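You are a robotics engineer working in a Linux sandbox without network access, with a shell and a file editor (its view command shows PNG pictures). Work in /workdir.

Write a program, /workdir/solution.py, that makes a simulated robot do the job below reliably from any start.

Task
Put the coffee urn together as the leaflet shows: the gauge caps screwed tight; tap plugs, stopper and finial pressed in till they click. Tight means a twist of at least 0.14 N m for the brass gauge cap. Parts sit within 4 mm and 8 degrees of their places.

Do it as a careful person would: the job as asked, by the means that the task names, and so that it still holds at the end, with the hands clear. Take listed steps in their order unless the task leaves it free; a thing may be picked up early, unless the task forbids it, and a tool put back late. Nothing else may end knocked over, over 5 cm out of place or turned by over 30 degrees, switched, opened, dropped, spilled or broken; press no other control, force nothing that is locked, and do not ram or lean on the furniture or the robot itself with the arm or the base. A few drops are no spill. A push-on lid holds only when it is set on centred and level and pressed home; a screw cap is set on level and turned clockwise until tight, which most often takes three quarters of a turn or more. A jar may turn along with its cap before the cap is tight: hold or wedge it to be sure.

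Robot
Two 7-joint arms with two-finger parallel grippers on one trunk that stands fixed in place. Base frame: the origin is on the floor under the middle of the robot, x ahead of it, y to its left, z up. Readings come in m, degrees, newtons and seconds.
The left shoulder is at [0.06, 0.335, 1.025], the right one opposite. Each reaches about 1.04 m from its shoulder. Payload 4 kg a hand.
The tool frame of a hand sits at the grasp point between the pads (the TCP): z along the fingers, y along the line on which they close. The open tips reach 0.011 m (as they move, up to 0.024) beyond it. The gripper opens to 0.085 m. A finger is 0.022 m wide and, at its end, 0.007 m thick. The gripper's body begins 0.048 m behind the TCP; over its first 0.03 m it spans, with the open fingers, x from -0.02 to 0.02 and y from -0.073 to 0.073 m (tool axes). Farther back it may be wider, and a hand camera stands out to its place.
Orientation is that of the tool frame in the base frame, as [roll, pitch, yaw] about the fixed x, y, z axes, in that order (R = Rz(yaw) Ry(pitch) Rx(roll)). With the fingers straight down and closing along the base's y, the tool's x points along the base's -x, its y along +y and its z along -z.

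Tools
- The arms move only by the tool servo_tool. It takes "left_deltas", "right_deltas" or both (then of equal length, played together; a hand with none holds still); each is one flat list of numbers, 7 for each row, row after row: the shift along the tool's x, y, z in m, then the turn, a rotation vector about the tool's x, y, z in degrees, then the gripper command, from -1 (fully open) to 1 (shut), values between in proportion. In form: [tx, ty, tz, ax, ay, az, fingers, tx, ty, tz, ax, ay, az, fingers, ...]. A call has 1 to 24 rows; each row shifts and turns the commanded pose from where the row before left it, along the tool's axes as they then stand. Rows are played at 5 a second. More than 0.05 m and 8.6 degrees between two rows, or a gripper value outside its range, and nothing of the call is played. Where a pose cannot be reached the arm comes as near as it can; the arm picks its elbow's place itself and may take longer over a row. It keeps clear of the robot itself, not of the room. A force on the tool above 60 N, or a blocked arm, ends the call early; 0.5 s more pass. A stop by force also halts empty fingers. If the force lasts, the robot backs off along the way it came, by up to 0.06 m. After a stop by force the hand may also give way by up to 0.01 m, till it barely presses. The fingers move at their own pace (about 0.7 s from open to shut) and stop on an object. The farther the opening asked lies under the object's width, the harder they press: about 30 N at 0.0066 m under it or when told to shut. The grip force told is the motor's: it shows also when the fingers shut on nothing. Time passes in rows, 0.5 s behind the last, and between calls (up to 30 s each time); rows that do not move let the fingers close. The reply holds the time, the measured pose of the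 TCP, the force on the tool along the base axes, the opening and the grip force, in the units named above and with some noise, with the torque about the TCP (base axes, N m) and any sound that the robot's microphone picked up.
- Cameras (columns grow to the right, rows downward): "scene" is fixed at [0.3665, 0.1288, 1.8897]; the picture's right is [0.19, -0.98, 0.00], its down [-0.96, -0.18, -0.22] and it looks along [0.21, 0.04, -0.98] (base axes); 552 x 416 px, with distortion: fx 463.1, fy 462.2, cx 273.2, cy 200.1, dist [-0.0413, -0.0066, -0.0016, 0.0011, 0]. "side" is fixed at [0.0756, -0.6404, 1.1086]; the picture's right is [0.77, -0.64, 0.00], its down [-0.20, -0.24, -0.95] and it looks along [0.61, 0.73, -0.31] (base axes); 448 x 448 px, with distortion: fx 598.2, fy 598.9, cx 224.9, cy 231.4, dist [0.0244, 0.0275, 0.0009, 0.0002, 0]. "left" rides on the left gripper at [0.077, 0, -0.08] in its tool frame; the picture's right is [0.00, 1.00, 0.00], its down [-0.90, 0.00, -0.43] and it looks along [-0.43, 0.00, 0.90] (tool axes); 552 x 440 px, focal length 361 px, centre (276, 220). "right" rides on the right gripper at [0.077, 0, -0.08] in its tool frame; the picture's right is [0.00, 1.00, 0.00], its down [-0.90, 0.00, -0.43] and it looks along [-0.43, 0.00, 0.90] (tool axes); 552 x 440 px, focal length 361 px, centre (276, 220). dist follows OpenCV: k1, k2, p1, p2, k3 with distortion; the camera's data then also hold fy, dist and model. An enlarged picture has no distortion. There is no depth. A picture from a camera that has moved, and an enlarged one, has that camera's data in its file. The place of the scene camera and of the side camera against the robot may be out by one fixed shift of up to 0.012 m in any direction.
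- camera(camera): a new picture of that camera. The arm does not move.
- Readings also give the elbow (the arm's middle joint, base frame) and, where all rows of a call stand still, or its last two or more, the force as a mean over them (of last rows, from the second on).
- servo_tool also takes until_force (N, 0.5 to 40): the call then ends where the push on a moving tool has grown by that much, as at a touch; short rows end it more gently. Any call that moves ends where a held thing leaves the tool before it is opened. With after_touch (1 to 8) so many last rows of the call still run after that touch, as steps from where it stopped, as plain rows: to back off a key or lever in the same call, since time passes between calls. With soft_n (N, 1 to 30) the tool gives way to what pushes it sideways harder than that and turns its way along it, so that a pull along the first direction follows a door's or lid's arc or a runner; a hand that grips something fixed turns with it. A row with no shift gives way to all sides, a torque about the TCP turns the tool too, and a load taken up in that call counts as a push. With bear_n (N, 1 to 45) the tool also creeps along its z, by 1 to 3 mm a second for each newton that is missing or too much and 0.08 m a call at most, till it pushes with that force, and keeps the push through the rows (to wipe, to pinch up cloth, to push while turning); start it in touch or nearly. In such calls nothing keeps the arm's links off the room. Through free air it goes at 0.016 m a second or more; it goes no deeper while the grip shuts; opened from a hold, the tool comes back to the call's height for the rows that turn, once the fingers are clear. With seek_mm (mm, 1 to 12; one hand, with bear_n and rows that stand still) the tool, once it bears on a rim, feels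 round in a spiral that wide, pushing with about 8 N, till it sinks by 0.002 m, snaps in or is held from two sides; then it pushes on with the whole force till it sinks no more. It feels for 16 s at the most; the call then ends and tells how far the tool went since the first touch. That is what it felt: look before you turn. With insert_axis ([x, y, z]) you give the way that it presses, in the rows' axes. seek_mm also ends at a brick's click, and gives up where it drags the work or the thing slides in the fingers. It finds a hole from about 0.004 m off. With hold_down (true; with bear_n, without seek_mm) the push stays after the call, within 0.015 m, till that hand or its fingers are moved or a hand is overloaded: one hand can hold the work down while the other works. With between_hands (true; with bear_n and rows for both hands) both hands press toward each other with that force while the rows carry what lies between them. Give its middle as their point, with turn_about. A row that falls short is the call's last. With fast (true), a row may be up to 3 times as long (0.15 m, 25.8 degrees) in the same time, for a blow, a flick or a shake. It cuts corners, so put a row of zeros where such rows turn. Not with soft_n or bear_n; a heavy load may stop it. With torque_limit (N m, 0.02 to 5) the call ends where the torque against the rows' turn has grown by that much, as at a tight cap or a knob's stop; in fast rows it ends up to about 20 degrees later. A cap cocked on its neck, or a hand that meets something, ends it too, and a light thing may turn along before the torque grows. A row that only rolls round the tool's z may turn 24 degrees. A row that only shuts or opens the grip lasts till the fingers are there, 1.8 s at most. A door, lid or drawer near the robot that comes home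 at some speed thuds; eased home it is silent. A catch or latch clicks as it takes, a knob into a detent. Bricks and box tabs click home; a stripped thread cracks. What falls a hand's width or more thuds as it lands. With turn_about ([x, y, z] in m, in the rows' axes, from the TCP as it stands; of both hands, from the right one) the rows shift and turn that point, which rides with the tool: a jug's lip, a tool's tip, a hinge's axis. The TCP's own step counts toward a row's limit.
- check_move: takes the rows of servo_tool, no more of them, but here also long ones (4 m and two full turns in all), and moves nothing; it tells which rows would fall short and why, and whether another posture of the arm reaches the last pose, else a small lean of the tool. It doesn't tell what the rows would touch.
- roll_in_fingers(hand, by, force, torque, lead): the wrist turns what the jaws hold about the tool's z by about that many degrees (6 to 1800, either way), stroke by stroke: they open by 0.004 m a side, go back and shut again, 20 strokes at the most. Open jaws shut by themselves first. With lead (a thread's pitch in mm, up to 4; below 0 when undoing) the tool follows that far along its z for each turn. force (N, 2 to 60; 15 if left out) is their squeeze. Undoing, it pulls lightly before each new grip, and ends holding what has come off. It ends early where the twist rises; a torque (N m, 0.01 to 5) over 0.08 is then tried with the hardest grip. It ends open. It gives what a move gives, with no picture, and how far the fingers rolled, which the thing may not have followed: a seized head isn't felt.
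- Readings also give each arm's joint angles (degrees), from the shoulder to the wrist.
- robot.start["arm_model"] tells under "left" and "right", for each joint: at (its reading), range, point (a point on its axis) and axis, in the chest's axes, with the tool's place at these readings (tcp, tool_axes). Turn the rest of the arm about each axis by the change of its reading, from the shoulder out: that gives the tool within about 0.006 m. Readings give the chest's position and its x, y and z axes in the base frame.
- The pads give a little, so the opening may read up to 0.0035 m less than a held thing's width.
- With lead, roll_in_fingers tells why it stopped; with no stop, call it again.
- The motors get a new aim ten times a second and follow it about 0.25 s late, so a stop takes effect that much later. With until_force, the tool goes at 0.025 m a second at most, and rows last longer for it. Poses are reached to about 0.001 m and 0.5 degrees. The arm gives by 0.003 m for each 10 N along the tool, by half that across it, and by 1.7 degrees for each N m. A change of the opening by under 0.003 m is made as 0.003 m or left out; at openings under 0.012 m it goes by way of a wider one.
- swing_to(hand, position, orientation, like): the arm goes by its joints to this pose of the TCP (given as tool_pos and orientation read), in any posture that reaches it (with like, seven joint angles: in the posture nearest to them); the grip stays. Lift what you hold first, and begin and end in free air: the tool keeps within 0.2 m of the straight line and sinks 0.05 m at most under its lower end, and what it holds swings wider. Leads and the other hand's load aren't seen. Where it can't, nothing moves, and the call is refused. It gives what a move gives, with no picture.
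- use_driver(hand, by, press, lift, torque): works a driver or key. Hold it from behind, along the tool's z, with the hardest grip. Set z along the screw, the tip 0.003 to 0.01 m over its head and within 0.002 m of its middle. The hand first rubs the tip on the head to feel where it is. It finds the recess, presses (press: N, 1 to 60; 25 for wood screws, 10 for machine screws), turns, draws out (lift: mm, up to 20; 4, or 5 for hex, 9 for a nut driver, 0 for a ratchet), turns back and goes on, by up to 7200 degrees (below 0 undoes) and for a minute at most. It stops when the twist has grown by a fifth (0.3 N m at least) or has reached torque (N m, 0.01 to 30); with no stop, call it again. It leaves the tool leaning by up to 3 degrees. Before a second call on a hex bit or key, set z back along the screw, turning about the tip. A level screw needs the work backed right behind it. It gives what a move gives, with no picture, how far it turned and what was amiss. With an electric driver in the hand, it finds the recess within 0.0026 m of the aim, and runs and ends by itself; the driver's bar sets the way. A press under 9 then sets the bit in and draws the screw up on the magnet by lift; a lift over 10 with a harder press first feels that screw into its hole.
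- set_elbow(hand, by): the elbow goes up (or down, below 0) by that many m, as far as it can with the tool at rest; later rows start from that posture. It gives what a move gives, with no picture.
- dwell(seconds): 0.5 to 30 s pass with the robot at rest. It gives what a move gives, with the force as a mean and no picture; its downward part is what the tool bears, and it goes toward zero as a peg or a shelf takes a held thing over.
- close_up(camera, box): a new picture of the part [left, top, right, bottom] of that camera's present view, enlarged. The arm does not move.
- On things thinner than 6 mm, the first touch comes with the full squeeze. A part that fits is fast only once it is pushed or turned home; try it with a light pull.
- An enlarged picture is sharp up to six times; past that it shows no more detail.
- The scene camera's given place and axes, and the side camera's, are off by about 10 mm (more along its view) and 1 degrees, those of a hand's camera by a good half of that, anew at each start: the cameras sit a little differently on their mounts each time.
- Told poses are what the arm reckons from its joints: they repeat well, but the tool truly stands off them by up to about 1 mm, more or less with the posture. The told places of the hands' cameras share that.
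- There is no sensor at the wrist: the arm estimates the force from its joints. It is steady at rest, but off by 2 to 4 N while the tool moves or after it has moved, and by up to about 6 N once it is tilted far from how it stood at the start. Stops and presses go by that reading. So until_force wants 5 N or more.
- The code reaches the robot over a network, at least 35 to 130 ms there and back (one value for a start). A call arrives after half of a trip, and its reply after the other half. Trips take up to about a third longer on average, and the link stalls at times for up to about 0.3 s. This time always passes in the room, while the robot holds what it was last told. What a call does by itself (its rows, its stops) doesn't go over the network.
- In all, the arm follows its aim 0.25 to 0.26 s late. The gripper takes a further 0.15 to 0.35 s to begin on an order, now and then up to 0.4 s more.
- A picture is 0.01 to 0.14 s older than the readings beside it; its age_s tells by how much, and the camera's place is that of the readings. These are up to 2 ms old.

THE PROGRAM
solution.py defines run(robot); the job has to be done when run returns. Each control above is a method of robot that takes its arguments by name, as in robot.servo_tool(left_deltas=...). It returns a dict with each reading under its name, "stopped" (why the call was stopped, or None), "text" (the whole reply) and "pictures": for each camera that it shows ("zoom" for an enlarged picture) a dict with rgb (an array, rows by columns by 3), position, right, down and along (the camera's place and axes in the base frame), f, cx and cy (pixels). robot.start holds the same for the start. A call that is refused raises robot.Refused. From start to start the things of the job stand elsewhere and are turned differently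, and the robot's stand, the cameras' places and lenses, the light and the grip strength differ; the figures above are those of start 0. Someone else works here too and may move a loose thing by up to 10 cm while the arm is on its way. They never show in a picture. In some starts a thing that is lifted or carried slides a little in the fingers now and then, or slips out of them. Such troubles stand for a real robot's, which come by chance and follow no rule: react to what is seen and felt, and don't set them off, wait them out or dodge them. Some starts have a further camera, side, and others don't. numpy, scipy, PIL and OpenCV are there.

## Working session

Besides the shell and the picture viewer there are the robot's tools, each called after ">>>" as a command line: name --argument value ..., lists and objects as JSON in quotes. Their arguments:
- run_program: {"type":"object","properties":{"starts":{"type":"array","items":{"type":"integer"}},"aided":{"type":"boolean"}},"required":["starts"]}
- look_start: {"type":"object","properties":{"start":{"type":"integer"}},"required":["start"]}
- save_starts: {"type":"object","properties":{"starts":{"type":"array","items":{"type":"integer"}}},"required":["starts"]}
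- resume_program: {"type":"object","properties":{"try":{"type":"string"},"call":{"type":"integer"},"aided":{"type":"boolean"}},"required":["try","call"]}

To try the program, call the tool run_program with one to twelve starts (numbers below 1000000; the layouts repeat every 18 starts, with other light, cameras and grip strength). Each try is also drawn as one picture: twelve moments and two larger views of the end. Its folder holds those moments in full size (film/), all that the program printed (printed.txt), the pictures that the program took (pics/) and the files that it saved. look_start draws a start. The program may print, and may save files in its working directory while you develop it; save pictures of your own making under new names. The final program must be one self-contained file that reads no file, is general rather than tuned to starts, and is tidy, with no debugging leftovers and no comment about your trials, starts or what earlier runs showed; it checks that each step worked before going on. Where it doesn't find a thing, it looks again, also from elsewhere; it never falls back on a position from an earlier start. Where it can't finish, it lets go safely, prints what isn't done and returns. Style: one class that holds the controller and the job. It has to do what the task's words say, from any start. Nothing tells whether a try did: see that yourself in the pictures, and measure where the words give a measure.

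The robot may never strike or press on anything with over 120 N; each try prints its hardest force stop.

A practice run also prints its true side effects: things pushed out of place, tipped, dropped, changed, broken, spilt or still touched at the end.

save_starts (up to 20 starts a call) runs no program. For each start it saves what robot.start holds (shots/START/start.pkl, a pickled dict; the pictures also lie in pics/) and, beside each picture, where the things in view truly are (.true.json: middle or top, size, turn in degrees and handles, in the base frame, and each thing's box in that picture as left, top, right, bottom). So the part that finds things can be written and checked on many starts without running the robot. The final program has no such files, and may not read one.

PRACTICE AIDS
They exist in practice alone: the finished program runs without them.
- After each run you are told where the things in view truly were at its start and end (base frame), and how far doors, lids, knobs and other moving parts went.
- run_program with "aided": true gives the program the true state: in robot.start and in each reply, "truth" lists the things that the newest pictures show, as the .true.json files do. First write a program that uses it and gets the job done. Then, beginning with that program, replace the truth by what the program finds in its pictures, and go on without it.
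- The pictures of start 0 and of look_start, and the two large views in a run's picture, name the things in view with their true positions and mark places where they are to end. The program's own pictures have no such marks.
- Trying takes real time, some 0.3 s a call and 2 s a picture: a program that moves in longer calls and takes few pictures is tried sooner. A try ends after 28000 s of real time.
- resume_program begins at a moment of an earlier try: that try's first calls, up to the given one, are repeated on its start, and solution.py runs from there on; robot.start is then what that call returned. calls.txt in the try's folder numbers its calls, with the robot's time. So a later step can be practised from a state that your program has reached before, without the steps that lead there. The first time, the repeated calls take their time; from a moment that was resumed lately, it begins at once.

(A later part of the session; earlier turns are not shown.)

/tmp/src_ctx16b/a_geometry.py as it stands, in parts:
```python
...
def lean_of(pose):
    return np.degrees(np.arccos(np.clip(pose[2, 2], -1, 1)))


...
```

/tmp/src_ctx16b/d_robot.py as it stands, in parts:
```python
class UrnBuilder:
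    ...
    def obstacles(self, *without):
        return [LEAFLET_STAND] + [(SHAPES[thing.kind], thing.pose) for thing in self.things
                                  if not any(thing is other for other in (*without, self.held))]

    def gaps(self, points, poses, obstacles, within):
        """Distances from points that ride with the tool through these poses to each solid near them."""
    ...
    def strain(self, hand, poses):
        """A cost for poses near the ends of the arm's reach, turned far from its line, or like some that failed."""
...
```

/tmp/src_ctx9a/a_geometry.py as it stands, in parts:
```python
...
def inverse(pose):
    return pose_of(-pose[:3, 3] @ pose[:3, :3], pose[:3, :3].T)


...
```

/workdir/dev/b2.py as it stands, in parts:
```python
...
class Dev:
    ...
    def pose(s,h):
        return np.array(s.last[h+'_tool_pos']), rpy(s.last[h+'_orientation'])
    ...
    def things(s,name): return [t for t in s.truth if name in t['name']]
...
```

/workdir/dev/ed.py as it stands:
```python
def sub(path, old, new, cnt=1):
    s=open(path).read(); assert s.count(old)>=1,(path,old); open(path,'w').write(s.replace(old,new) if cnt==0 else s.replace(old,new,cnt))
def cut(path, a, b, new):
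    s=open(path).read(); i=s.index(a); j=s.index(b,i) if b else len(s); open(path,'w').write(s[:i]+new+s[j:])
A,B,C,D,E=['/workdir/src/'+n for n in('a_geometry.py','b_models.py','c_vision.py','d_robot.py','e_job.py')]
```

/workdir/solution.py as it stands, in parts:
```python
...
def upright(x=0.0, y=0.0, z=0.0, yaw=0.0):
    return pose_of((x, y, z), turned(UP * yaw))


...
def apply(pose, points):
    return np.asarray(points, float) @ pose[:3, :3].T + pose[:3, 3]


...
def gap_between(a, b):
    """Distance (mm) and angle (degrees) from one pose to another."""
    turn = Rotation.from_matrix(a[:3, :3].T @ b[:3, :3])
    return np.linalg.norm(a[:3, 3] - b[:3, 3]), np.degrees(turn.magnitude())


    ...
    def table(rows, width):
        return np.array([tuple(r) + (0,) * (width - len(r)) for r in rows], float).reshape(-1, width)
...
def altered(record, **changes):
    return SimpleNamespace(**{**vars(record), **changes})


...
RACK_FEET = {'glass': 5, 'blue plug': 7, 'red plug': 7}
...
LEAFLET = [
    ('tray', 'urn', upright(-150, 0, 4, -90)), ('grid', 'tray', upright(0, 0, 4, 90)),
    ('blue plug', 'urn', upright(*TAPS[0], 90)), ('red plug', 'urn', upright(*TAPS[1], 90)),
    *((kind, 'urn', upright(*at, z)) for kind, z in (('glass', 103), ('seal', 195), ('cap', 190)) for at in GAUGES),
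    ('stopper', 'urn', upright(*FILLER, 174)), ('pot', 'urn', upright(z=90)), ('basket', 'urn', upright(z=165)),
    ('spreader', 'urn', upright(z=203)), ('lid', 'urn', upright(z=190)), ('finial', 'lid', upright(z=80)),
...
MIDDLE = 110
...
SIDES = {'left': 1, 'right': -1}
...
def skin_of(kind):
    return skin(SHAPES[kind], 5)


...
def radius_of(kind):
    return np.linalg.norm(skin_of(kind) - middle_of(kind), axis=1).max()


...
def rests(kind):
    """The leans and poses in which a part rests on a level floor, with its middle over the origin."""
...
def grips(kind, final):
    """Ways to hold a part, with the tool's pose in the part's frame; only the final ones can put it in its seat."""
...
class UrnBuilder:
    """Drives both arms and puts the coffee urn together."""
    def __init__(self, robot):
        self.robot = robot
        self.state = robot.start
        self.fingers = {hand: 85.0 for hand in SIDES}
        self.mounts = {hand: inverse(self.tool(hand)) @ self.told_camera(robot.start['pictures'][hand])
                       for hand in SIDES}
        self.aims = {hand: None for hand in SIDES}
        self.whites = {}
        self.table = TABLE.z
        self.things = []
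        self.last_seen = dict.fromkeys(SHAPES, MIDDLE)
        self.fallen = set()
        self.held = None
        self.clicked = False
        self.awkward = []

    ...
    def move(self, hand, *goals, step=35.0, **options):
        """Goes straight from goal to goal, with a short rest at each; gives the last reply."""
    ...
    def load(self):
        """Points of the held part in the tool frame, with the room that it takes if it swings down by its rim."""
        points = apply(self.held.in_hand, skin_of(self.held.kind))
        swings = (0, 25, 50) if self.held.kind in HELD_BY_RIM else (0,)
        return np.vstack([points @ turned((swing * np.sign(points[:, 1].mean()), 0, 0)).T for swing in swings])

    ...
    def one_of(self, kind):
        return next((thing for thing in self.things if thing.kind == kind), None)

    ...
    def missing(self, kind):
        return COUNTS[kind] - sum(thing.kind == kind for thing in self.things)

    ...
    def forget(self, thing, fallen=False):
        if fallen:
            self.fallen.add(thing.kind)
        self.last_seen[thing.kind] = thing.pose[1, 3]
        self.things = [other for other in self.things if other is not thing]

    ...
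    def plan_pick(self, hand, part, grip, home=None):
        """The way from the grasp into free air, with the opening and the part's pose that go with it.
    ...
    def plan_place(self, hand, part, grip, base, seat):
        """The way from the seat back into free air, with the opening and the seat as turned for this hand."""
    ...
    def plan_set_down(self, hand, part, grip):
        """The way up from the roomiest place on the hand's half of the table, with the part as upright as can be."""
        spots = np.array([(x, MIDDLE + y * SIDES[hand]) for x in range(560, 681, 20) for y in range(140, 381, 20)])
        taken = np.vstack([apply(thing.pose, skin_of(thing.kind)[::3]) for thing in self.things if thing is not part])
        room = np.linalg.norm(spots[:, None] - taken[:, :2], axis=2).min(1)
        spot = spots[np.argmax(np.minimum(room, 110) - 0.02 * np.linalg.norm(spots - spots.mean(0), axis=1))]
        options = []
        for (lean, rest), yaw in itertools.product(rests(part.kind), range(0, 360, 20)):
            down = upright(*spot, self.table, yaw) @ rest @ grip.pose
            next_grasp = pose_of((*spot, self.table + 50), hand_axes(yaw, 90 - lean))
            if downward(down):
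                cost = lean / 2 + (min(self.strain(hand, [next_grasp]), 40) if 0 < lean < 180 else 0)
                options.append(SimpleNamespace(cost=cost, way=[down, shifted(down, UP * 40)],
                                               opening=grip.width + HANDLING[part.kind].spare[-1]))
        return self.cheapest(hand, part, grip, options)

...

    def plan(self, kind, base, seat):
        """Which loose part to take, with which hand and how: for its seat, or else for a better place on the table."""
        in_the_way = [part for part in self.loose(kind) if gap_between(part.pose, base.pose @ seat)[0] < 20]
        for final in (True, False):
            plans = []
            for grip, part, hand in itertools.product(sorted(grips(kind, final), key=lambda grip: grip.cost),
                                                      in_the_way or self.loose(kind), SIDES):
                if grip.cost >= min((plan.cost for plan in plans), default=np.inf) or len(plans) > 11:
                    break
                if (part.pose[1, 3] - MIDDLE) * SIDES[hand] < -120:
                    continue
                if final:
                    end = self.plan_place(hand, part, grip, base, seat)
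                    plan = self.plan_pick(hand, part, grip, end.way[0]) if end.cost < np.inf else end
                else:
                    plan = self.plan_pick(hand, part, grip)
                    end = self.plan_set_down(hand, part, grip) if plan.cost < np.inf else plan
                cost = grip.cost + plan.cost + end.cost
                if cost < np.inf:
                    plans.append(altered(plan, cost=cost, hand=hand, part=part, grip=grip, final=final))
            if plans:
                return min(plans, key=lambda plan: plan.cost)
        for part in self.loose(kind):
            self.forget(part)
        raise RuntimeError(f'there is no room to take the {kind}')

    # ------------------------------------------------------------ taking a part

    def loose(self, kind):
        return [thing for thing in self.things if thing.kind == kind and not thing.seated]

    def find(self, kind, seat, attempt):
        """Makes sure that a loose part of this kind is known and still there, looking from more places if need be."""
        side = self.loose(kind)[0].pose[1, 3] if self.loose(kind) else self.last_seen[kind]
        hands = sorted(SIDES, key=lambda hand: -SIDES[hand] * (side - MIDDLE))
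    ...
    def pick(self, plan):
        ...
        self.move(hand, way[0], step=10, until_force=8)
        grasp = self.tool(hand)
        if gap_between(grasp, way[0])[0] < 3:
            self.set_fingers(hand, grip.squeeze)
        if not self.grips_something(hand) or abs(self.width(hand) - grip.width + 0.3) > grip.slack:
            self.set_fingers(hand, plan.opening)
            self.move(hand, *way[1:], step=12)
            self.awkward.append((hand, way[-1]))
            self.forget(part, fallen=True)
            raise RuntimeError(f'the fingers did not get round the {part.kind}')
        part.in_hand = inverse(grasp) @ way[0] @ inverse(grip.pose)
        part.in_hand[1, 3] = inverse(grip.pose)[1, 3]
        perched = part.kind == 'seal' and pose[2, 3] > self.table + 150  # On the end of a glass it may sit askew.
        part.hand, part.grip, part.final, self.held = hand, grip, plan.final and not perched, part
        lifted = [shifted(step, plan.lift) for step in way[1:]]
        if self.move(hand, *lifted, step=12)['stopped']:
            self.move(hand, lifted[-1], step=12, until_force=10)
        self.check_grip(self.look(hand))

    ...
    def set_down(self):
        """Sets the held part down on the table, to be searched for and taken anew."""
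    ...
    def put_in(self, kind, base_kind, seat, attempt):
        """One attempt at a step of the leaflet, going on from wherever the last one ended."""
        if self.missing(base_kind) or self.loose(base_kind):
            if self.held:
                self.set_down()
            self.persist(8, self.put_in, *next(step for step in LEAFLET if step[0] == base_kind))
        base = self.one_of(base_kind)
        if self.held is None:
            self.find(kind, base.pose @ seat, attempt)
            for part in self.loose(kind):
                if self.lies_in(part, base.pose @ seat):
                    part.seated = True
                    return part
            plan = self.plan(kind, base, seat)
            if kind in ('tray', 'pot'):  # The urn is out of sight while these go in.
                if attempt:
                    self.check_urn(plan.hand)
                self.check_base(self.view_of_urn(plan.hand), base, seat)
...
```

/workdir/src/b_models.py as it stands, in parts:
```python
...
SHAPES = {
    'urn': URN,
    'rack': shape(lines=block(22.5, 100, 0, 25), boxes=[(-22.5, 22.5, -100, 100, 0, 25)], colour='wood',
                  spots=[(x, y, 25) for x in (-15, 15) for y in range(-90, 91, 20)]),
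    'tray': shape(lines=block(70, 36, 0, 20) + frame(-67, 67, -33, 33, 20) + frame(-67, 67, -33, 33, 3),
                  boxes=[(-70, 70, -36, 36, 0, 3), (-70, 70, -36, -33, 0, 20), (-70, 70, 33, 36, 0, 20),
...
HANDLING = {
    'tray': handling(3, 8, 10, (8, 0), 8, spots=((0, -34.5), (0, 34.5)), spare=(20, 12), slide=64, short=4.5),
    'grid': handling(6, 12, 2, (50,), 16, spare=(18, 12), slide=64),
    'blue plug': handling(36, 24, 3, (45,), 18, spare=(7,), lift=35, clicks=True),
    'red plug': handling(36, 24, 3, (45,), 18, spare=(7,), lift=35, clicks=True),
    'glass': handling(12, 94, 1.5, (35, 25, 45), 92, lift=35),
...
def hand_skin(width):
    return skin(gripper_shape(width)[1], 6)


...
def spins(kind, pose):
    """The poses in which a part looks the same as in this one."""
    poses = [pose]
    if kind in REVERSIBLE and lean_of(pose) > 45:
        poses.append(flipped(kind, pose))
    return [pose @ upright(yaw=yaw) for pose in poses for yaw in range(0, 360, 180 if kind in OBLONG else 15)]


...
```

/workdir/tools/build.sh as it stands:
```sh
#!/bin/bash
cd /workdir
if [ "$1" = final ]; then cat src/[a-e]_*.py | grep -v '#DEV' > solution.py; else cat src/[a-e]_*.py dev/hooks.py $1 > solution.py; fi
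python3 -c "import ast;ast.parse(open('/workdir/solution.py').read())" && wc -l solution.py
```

View /workdir/v/b.png

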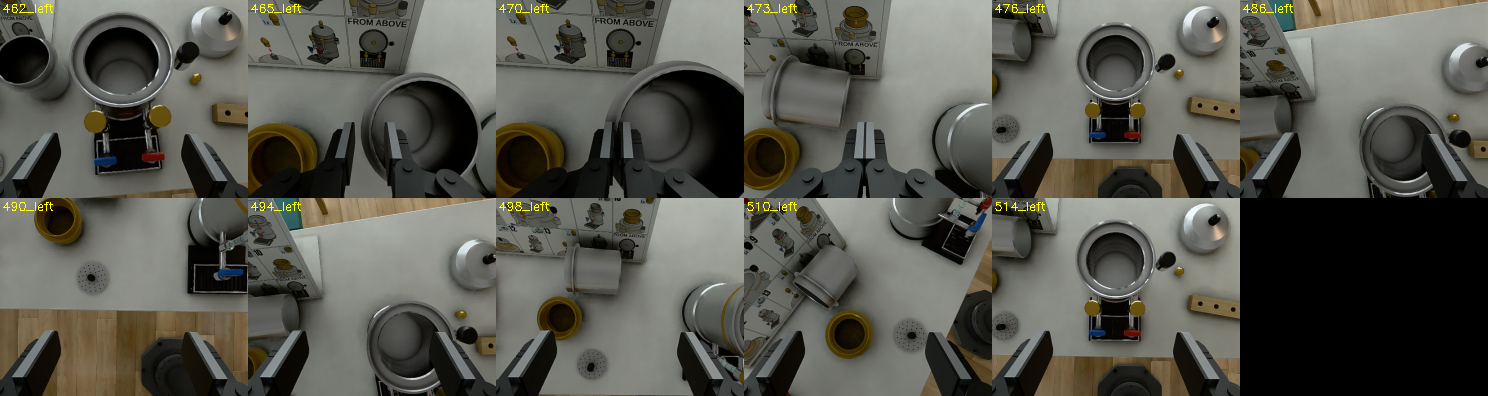

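View /workdir/v/a.png

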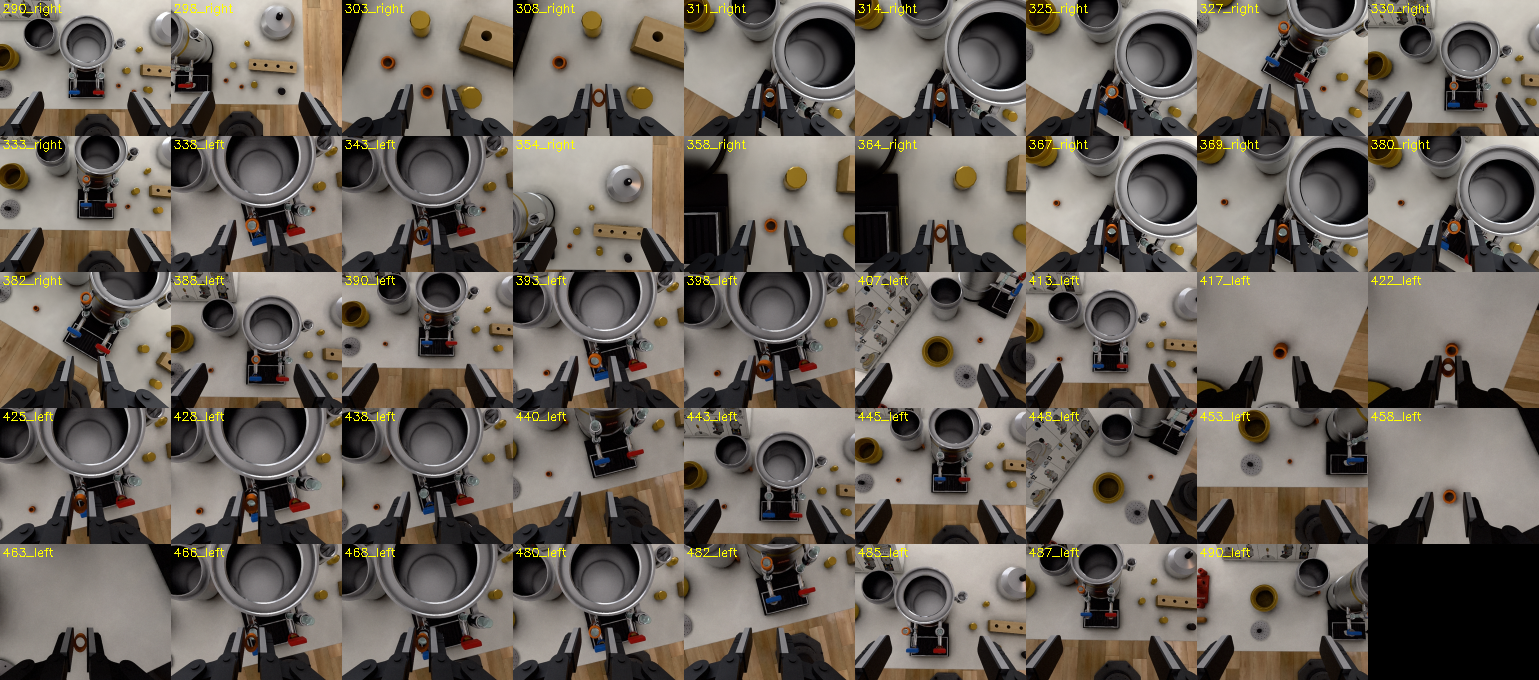

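```bash
cd /workdir; cat > /tmp/ed3.py <<'E'
exec(open('/workdir/dev/ed.py').read())
cut(E,"    def plan(self, kind, base, seat):","    # ------------------------------------------------------------ taking a part",'''    def best_plan(self, parts, base=None, seat=None):
        """Which of these like parts to take, with which hand and how: for the seat, if given, or else for the table."""
        plans, final = [], seat is not None
        holds = sorted(grips(parts[0].kind, final), key=lambda grip: grip.cost)
        for grip, part, hand in itertools.product(holds, parts, SIDES):
            if grip.cost >= min((plan.cost for plan in plans), default=np.inf) or len(plans) > 11:
                break
            if (part.pose[1, 3] - MIDDLE) * SIDES[hand] < -120:
                continue
            if final:
                end = self.plan_place(hand, part, grip, base, seat)
                plan = self.plan_pick(hand, part, grip, end.way[0]) if end.cost < np.inf else end
            else:
                plan = self.plan_pick(hand, part, grip)
                end = self.plan_set_down(hand, part, grip) if plan.cost < np.inf else plan
            cost = grip.cost + plan.cost + end.cost
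            if cost < np.inf:
                plans.append(altered(plan, cost=cost, hand=hand, part=part, grip=grip, final=final))
        return min(plans, key=lambda plan: plan.cost, default=None)

    def plan_clearing(self, parts):
        """How to take away a loose neighbour that keeps the hands from these parts, if there is one."""
        def distance(thing):
            return min(gap_between(thing.pose, part.pose)[0] for part in parts) - radius_of(thing.kind)

        known = self.things
        neighbours = [thing for thing in known if not thing.seated and thing.kind not in ('rack', *RACK_FEET)
                      and all(thing is not part for part in parts) and distance(thing) < 160]
        for neighbour in sorted(neighbours, key=distance)[:3]:
            self.things = [thing for thing in self.things if thing is not neighbour]
            if self.best_plan(parts):
                self.things = known
                return self.best_plan([neighbour])
        self.things = known
        return None

    def plan(self, kind, base, seat):
        """What to take next: a loose part for its seat, or for a better place on the table, or else its neighbour."""
        parts = [part for part in self.loose(kind) if gap_between(part.pose, base.pose @ seat)[0] < 20]
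        parts = parts or self.loose(kind)
        plan = self.best_plan(parts, base, seat) or self.best_plan(parts) or self.plan_clearing(parts)
        if plan is None:
            for part in self.loose(kind):
                self.forget(part)
            raise RuntimeError(f'there is no room to take the {kind}')
        return plan

''')
sub(E,"""        taken = np.vstack([apply(thing.pose, skin_of(thing.kind)[::3]) for thing in self.things if thing is not part])
""","""        others = [thing for thing in self.things if thing is not part]
        others += [thing for thing in self.set_aside if self.missing(thing.kind)]
        taken = np.vstack([apply(thing.pose, skin_of(thing.kind)[::3]) for thing in others])
""")
sub(E,"""        self.forget(part, fallen=True)
        self.move(hand, above, step=12)
""","""        self.forget(part, fallen=True)
        self.set_aside.append(part)
        self.move(hand, above, step=12)
""")
sub(E,"""            self.set_down()
            raise RuntimeError(f'the {kind} has to be taken anew')
""","""            self.set_down()
            if part.kind != kind:
                self.things.append(part)
                raise RuntimeError(f'the {part.kind} had to make room for the {kind}')
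            raise RuntimeError(f'the {kind} has to be taken anew')
""")
sub(D,"        self.fallen = set()\n","        self.fallen = set()\n        self.set_aside = []\n")
E
python3 /tmp/ed3.py; tools/build.sh final; cat > /tmp/t1.py <<'E'
import time,pickle,glob
exec(open('/workdir/solution.py').read())
np.set_printoptions(precision=1,suppress=True)
start=pickle.load(open(sorted(glob.glob('/workdir/shots/*/start.pkl'))[0],'rb'))
def scene(done,loose):
    b=UrnBuilder(SimpleNamespace(start=start)); urn=SimpleNamespace(kind='urn',seated=True,pose=upright(717,110,720,0)); b.things=[urn]
    for k,base,seat in LEAFLET[:done]: b.things.append(SimpleNamespace(kind=k,seated=True,pose=b.one_of(base).pose@seat))
    for k,p in loose: b.things.append(SimpleNamespace(kind=k,seated=False,pose=p))
    return b
def lying(k,x,y,yaw): return upright(x,y,720,yaw)@[r for l,r in rests(k) if l>0][0]
U=lambda x,y,yaw=0: upright(x,y,720,yaw)
def go(b,n,name):
    k,base,seat=LEAFLET[n]
    for i in range(3):
        t=time.time()
        try: p=b.plan(k,b.one_of(base),seat)
        except RuntimeError as e: print(name,e,round(time.time()-t)); return
        print(name,'->',p.part.kind,p.hand,p.final,'cost %.0f'%p.cost,'t',round(time.time()-t),end=' | ')
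        if p.part.kind==k: print(); return
        d=b.plan_set_down(p.hand,p.part,p.grip); p.part.pose=d.way[0]@inverse(p.grip.pose); print('to',p.part.pose[:3,3],end=' | ')
import sys
if sys.argv[1]=='pot':
  for yaw in (84,90,96,104):
    go(scene(11,[('pot',lying('pot',819,431,yaw)),('basket',U(701,520)),('spreader',U(564,444)),('lid',U(869,-160)),('finial',U(736,-83)),('rack',U(628,-214,-9))]),11,f'221 {yaw}')
else:
  for yaw in (-157,-67):
    go(scene(7,[('seal',lying('seal',735,227,yaw)),('pot',U(774,278)),('basket',U(699,459)),('spreader',U(566,482)),('lid',U(831,-251)),('finial',U(738,-122)),('cap',U(645,-64)),('cap',U(563,-153)),('stopper',U(537,-267)),('rack',U(642,-230,-4))]),7,f'227 {yaw}')
E
(timeout 280 python3 /tmp/t1.py pot > /tmp/o1 2>&1 &  timeout 280 python3 -u /tmp/t1.py seal > /tmp/o2 2>&1; wait); cat /tmp/o1 /tmp/o2
```

```text
1945 solution.py
221 84 there is no room to take the pot 1
221 90 there is no room to take the pot 1
221 96 -> basket left False cost 0 t 1 | to [640. 310. 720.] | 221 96 -> pot left True cost 12 t 1 | 
221 104 -> pot left True cost 14 t 0 | 
227 -157 -> pot left False cost 0 t 34 | to [580. 330. 720.] | 227 -157 -> seal left True cost 74 t 2 | 
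227 -67 -> pot left False cost 0 t 15 | to [580. 330. 720.] | 227 -67 -> seal left True cost 70 t 1 | 
```

```bash
cd /workdir; sed -n '/def obstacles/,/def load/p' src/d_robot.py; cat > /tmp/t2.py <<'E'
exec(open('/tmp/t1.py').read().split('import sys')[0])
b=scene(11,[('pot',lying('pot',819,431,85)),('spreader',U(564,444))]); part=b.one_of('pot')
HANDLING['pot'].tilts=(20,30,40,50,60)
for g in grips('pot',False):
    if g.pose[1,3]<0: continue
    for pose in spins('pot',part.pose):
        G=pose@g.pose
        if G[2,2]<-.4:
            sk=hand_skin(round(g.width+17)); ob=b.obstacles(part)
            print(round(lean_of(g.pose)),G[:3,3],G[:3,2],'gaps',[ '%.1f'%b.gaps(sk,[G],[o],30).min() for o in ob if b.gaps(sk,[G],[o],30).min()<10], 'all %.1f'%b.gaps(sk,[G],ob,30).min(),'self %.1f'%b.gaps(sk,[G],[(SHAPES['pot'],pose)],30).min(),'strain %.0f'%b.strain('left',[G])) if G[0,3]<790 else 0
    print('plan',b.plan_pick('left',part,g).cost)
E
python3 /tmp/t2.py | cut -c1-150
```

```text
    def obstacles(self, *without):
        return [LEAFLET_STAND] + [(SHAPES[thing.kind], thing.pose) for thing in self.things
                                  if not any(thing is other for other in (*without, self.held))]

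    def gaps(self, points, poses, obstacles, within):
        """Distances from points that ride with the tool through these poses to each solid near them."""
        points = np.vstack([apply(pose, points) for pose in poses])
        heights = points[:, 2].copy()
        over_table = heights.min() - self.table - 0.5
        gaps = [within if over_table > 0 else over_table]
        for form, pose in obstacles:
            low = points[heights < apply(pose, form.corners)[:, 2].max() + within]
            gaps += gaps_to(form, apply(inverse(pose), low), within)
        return np.array(gaps)

    def strain(self, hand, poses):
        """A cost for poses near the ends of the arm's reach, turned far from its line, or like some that failed."""
        cost = 0.0
        for pose in poses:
            wrist, tcp = apply(pose, [(0, 0, -310), (0, 0, 0)]) - SHOULDERS[hand]
            span, facing = np.linalg.norm(wrist), np.cross(pose[:3, 1], -UP)
            aside = np.degrees(np.arctan2(np.cross(tcp, facing)[2], tcp[:2] @ facing[:2]))
            if not (275 if self.held else 285) < span < 712 or abs(aside) > 160:
                return np.inf
            cost = max(cost, (aside / 35) ** 2 + max(span - 660, 350 - span, 0) / 12)
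        failures = [gap_between(poses[-1], pose) for other, pose in self.awkward if other == hand]
        return cost + 15 * sum(distance < 80 and angle < 20 for distance, angle in failures)

    def load(self):
160 [773.2 506.1 789.4] [-0.1 -0.9 -0.4] gaps [] all 30.0 self 2.2 strain inf
160 [775.9 504.7 802.7] [-0.2 -0.9 -0.4] gaps [] all 30.0 self 2.2 strain inf
160 [774.  507.3 775.8] [ 0.  -0.9 -0.4] gaps ['-3.3', '-3.3', '-3.3', '-3.3', '-3.3', '-3.3', '-3.3', '-3.3', '-3.3', '-3.3', '-3.3', '-3.3', '-3.3',
plan inf
150 [773.1 505.7 794. ] [-0.1 -0.8 -0.6] gaps [] all 30.0 self 2.2 strain inf
150 [777.  504.2 807.2] [-0.2 -0.8 -0.6] gaps [] all 30.0 self 2.2 strain inf
150 [784.2 502.6 818.9] [-0.3 -0.8 -0.5] gaps [] all 30.0 self 2.2 strain inf
150 [782.6 508.3 754.8] [ 0.3 -0.9 -0.4] gaps ['-3.2', '-3.2', '-3.2', '-3.2', '-3.2', '-3.2', '-3.2', '-3.2', '-3.2', '-3.2', '-3.2', '-3.2', '-3.2',
150 [776.  507.8 766.9] [ 0.2 -0.8 -0.5] gaps [] all 30.0 self 2.2 strain inf
150 [772.8 506.9 780.3] [ 0.1 -0.8 -0.6] gaps [] all 30.0 self 2.2 strain inf
plan inf
140 [773.  504.5 798.5] [-0.1 -0.7 -0.7] gaps [] all 30.0 self 2.2 strain inf
140 [778.1 502.9 811.5] [-0.2 -0.7 -0.7] gaps [] all 30.0 self 2.2 strain inf
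140 [786.3 501.2 822.7] [-0.4 -0.7 -0.6] gaps [] all 30.0 self 2.2 strain inf
140 [779.3 507.5 757.9] [ 0.4 -0.8 -0.5] gaps [] all 30.0 self 2.2 strain inf
140 [773.7 506.8 770.7] [ 0.3 -0.7 -0.6] gaps [] all 30.0 self 2.2 strain inf
140 [771.5 505.8 784.6] [ 0.1 -0.7 -0.7] gaps [] all 30.0 self 2.2 strain inf
plan inf
130 [772.9 502.5 802.7] [-0.  -0.6 -0.8] gaps [] all 30.0 self 2.3 strain inf
130 [779.  500.8 815.5] [-0.2 -0.6 -0.8] gaps [] all 30.0 self 2.3 strain inf
130 [788.3 499.  826.3] [-0.4 -0.5 -0.7] gaps [] all 30.0 self 2.3 strain inf
130 [784.2 506.2 748.9] [ 0.6 -0.7 -0.4] gaps ['-8.6', '-8.6', '-8.6', '-8.6', '-8.6', '-8.6', '-8.6', '-8.6', '-8.6', '-8.6', '-8.6', '-8.6', '-8.6',
130 [776.1 505.9 760.8] [ 0.5 -0.6 -0.6] gaps [] all 30.0 self 2.3 strain 5
130 [771.3 505.1 774.3] [ 0.3 -0.6 -0.7] gaps [] all 30.0 self 2.3 strain 8
130 [770.2 503.9 788.6] [ 0.1 -0.6 -0.8] gaps [] all 30.0 self 2.3 strain inf
plan 6.301014428369833
120 [772.6 499.8 806.4] [-0.  -0.4 -0.9] gaps [] all 30.0 self 0.0 strain inf
120 [779.8 498.1 819.2] [-0.3 -0.4 -0.9] gaps [] all 30.0 self 0.0 strain inf
120 [780.5 504.  750.7] [ 0.7 -0.5 -0.5] gaps ['-4.1', '-4.1', '-4.1', '-4.1', '-4.1', '-4.1', '-4.1', '-4.1', '-4.1', '-4.1', '-4.1', '-4.1', '-4.1',
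120 [773.1 503.5 763.4] [ 0.6 -0.5 -0.7] gaps [] all 30.0 self 0.0 strain 4
120 [769.1 502.6 777.6] [ 0.4 -0.5 -0.8] gaps [] all 30.0 self 0.0 strain 4
120 [769.  501.4 792.3] [ 0.2 -0.4 -0.9] gaps [] all 30.0 self 0.0 strain inf
plan 3.6340309824171686
```

```bash
cd /workdir; ls; grep -n "HANDLING" -A32 src/b_models.py | head -120; cat /tmp/t1.py; cat /tmp/t2.py
```

```text
dev
pics
runs
shots
solution.py
src
start0
tools
v
128:HANDLING = {
129-    'tray': handling(3, 8, 10, (8, 0), 8, spots=((0, -34.5), (0, 34.5)), spare=(20, 12), slide=64, short=4.5),
130-    'grid': handling(6, 12, 2, (50,), 16, spare=(18, 12), slide=64),
131-    'blue plug': handling(36, 24, 3, (45,), 18, spare=(7,), lift=35, clicks=True),
132-    'red plug': handling(36, 24, 3, (45,), 18, spare=(7,), lift=35, clicks=True),
133-    'glass': handling(12, 94, 1.5, (35, 25, 45), 92, lift=35),
134-    'seal': handling(18.7, 1, 2, (22, 30, 40), 13, short=-0.45, squeeze=13),
135-    'cap': handling(27.6, 12, 4, (25, 35, 45), 16),
136-    'stopper': handling(29.6, 13.5, 3, (30, 40, 20), 12, clicks=True),
137-    'pot': handling(5, 105, 6, (30, 40, 20), 104, spots=((0, 52.2), (0, -52.2)), spare=(17,)),
138-    'basket': handling(3.5, 50, 4, (30, 40, 20), 45, spots=((0, 45.5), (0, -45.5)), spare=(17,)),
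139-    'spreader': handling(18, 9, 5, (20, 30), 23),
140-    'lid': handling(24.6, 64, 2, (35, 45, 25), 38),
141-    'finial': handling(24.5, 10, 2, (35, 45, 25, 55), 11, clicks=True),
142-}
143-
144-# Where a small part may be held just to move it: the height, the width there, and the turn of the line of closing.
145-ACROSS, SIDEWAYS, ENDWAYS = (0, 0, 0), (0, 0, 90), (90, 0, 0)
146-PLUG_HOLDS = [(23, 36, ACROSS), (34, 11.2, SIDEWAYS), (6, 12, ACROSS), (21, 42, ENDWAYS)]
147-PASSING_HOLDS = {
148-    'blue plug': PLUG_HOLDS, 'red plug': PLUG_HOLDS, 'glass': [(height, 12, ACROSS) for height in (52, 78, 26)],
149-    'seal': [(4.5, 18.7, ACROSS), (4.5, 9, ENDWAYS)], 'cap': [(14, 27.6, ACROSS), (14, 28, ENDWAYS)],
150-    'stopper': [(18, 29.6, ACROSS), (14, 28, ENDWAYS)], 'finial': [(19, 24.5, ACROSS), (18.5, 37, ENDWAYS)]}
151-
152-# The leaflet's steps in their order: the part, what it goes on, and its seat there.
153-LEAFLET = [
154-    ('tray', 'urn', upright(-150, 0, 4, -90)), ('grid', 'tray', upright(0, 0, 4, 90)),
155-    ('blue plug', 'urn', upright(*TAPS[0], 90)), ('red plug', 'urn', upright(*TAPS[1], 90)),
156-    *((kind, 'urn', upright(*at, z)) for kind, z in (('glass', 103), ('seal', 195), ('cap', 190)) for at in GAUGES),
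157-    ('stopper', 'urn', upright(*FILLER, 174)), ('pot', 'urn', upright(z=90)), ('basket', 'urn', upright(z=165)),
158-    ('spreader', 'urn', upright(z=203)), ('lid', 'urn', upright(z=190)), ('finial', 'lid', upright(z=80)),
159-]
160-GRIP_SLACK = 2.2
--
271:    how = HANDLING[kind]
272-
273-    def grip(cost, axes, spot, on_pad, width=how.width, slack=GRIP_SLACK):
274-        pose = pose_of(spot - axes @ np.add(on_pad, UP * tip_of(width)), axes)
275-        return SimpleNamespace(cost=cost, pose=pose, width=width, slack=np.inf if how.squeeze else slack,
276-                               squeeze=how.squeeze if width == how.width else 0)
277-
278-    for rank, tilt in enumerate(how.tilts):
279-        for x, y in how.spots:
280-            yield grip(1.5 * rank, hand_axes(0, tilt), (x - how.back, y, how.low), (-11, 0, 0))
281-    for cost, depth in () if kind in WIDE else ((40, 7), (43, 4.3), (46, 1.5)):
282-        for tilt in (90, 75) if final else ():
283-            yield grip(cost + (90 - tilt) / 5, hand_axes(0, tilt), UP * (how.low + 11), -UP * depth)
284-        for (extra, axes, spot, *size), edge in () if final else itertools.product(passing_holds(kind), (0, -1, 1)):
285-            lean = min((lean for lean, rest in rests(kind) if downward(rest[:3, :3] @ axes)), default=np.inf)
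286-            yield grip(cost + extra + lean / 2 + 7 * abs(edge), axes, spot, (7.5 * edge, 0, -depth), *size)
import time,pickle,glob
exec(open('/workdir/solution.py').read())
np.set_printoptions(precision=1,suppress=True)
start=pickle.load(open(sorted(glob.glob('/workdir/shots/*/start.pkl'))[0],'rb'))
def scene(done,loose):
    b=UrnBuilder(SimpleNamespace(start=start)); urn=SimpleNamespace(kind='urn',seated=True,pose=upright(717,110,720,0)); b.things=[urn]
    for k,base,seat in LEAFLET[:done]: b.things.append(SimpleNamespace(kind=k,seated=True,pose=b.one_of(base).pose@seat))
    for k,p in loose: b.things.append(SimpleNamespace(kind=k,seated=False,pose=p))
    return b
def lying(k,x,y,yaw): return upright(x,y,720,yaw)@[r for l,r in rests(k) if l>0][0]
U=lambda x,y,yaw=0: upright(x,y,720,yaw)
def go(b,n,name):
    k,base,seat=LEAFLET[n]
    for i in range(3):
        t=time.time()
        try: p=b.plan(k,b.one_of(base),seat)
        except RuntimeError as e: print(name,e,round(time.time()-t)); return
        print(name,'->',p.part.kind,p.hand,p.final,'cost %.0f'%p.cost,'t',round(time.time()-t),end=' | ')
        if p.part.kind==k: print(); return
        d=b.plan_set_down(p.hand,p.part,p.grip); p.part.pose=d.way[0]@inverse(p.grip.pose); print('to',p.part.pose[:3,3],end=' | ')
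import sys
if sys.argv[1]=='pot':
  for yaw in (84,90,96,104):
    go(scene(11,[('pot',lying('pot',819,431,yaw)),('basket',U(701,520)),('spreader',U(564,444)),('lid',U(869,-160)),('finial',U(736,-83)),('rack',U(628,-214,-9))]),11,f'221 {yaw}')
else:
  for yaw in (-157,-67):
    go(scene(7,[('seal',lying('seal',735,227,yaw)),('pot',U(774,278)),('basket',U(699,459)),('spreader',U(566,482)),('lid',U(831,-251)),('finial',U(738,-122)),('cap',U(645,-64)),('cap',U(563,-153)),('stopper',U(537,-267)),('rack',U(642,-230,-4))]),7,f'227 {yaw}')
exec(open('/tmp/t1.py').read().split('import sys')[0])
b=scene(11,[('pot',lying('pot',819,431,85)),('spreader',U(564,444))]); part=b.one_of('pot')
HANDLING['pot'].tilts=(20,30,40,50,60)
for g in grips('pot',False):
    if g.pose[1,3]<0: continue
    for pose in spins('pot',part.pose):
        G=pose@g.pose
        if G[2,2]<-.4:
            sk=hand_skin(round(g.width+17)); ob=b.obstacles(part)
            print(round(lean_of(g.pose)),G[:3,3],G[:3,2],'gaps',[ '%.1f'%b.gaps(sk,[G],[o],30).min() for o in ob if b.gaps(sk,[G],[o],30).min()<10], 'all %.1f'%b.gaps(sk,[G],ob,30).min(),'self %.1f'%b.gaps(sk,[G],[(SHAPES['pot'],pose)],30).min(),'strain %.0f'%b.strain('left',[G])) if G[0,3]<790 else 0
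    print('plan',b.plan_pick('left',part,g).cost)
```

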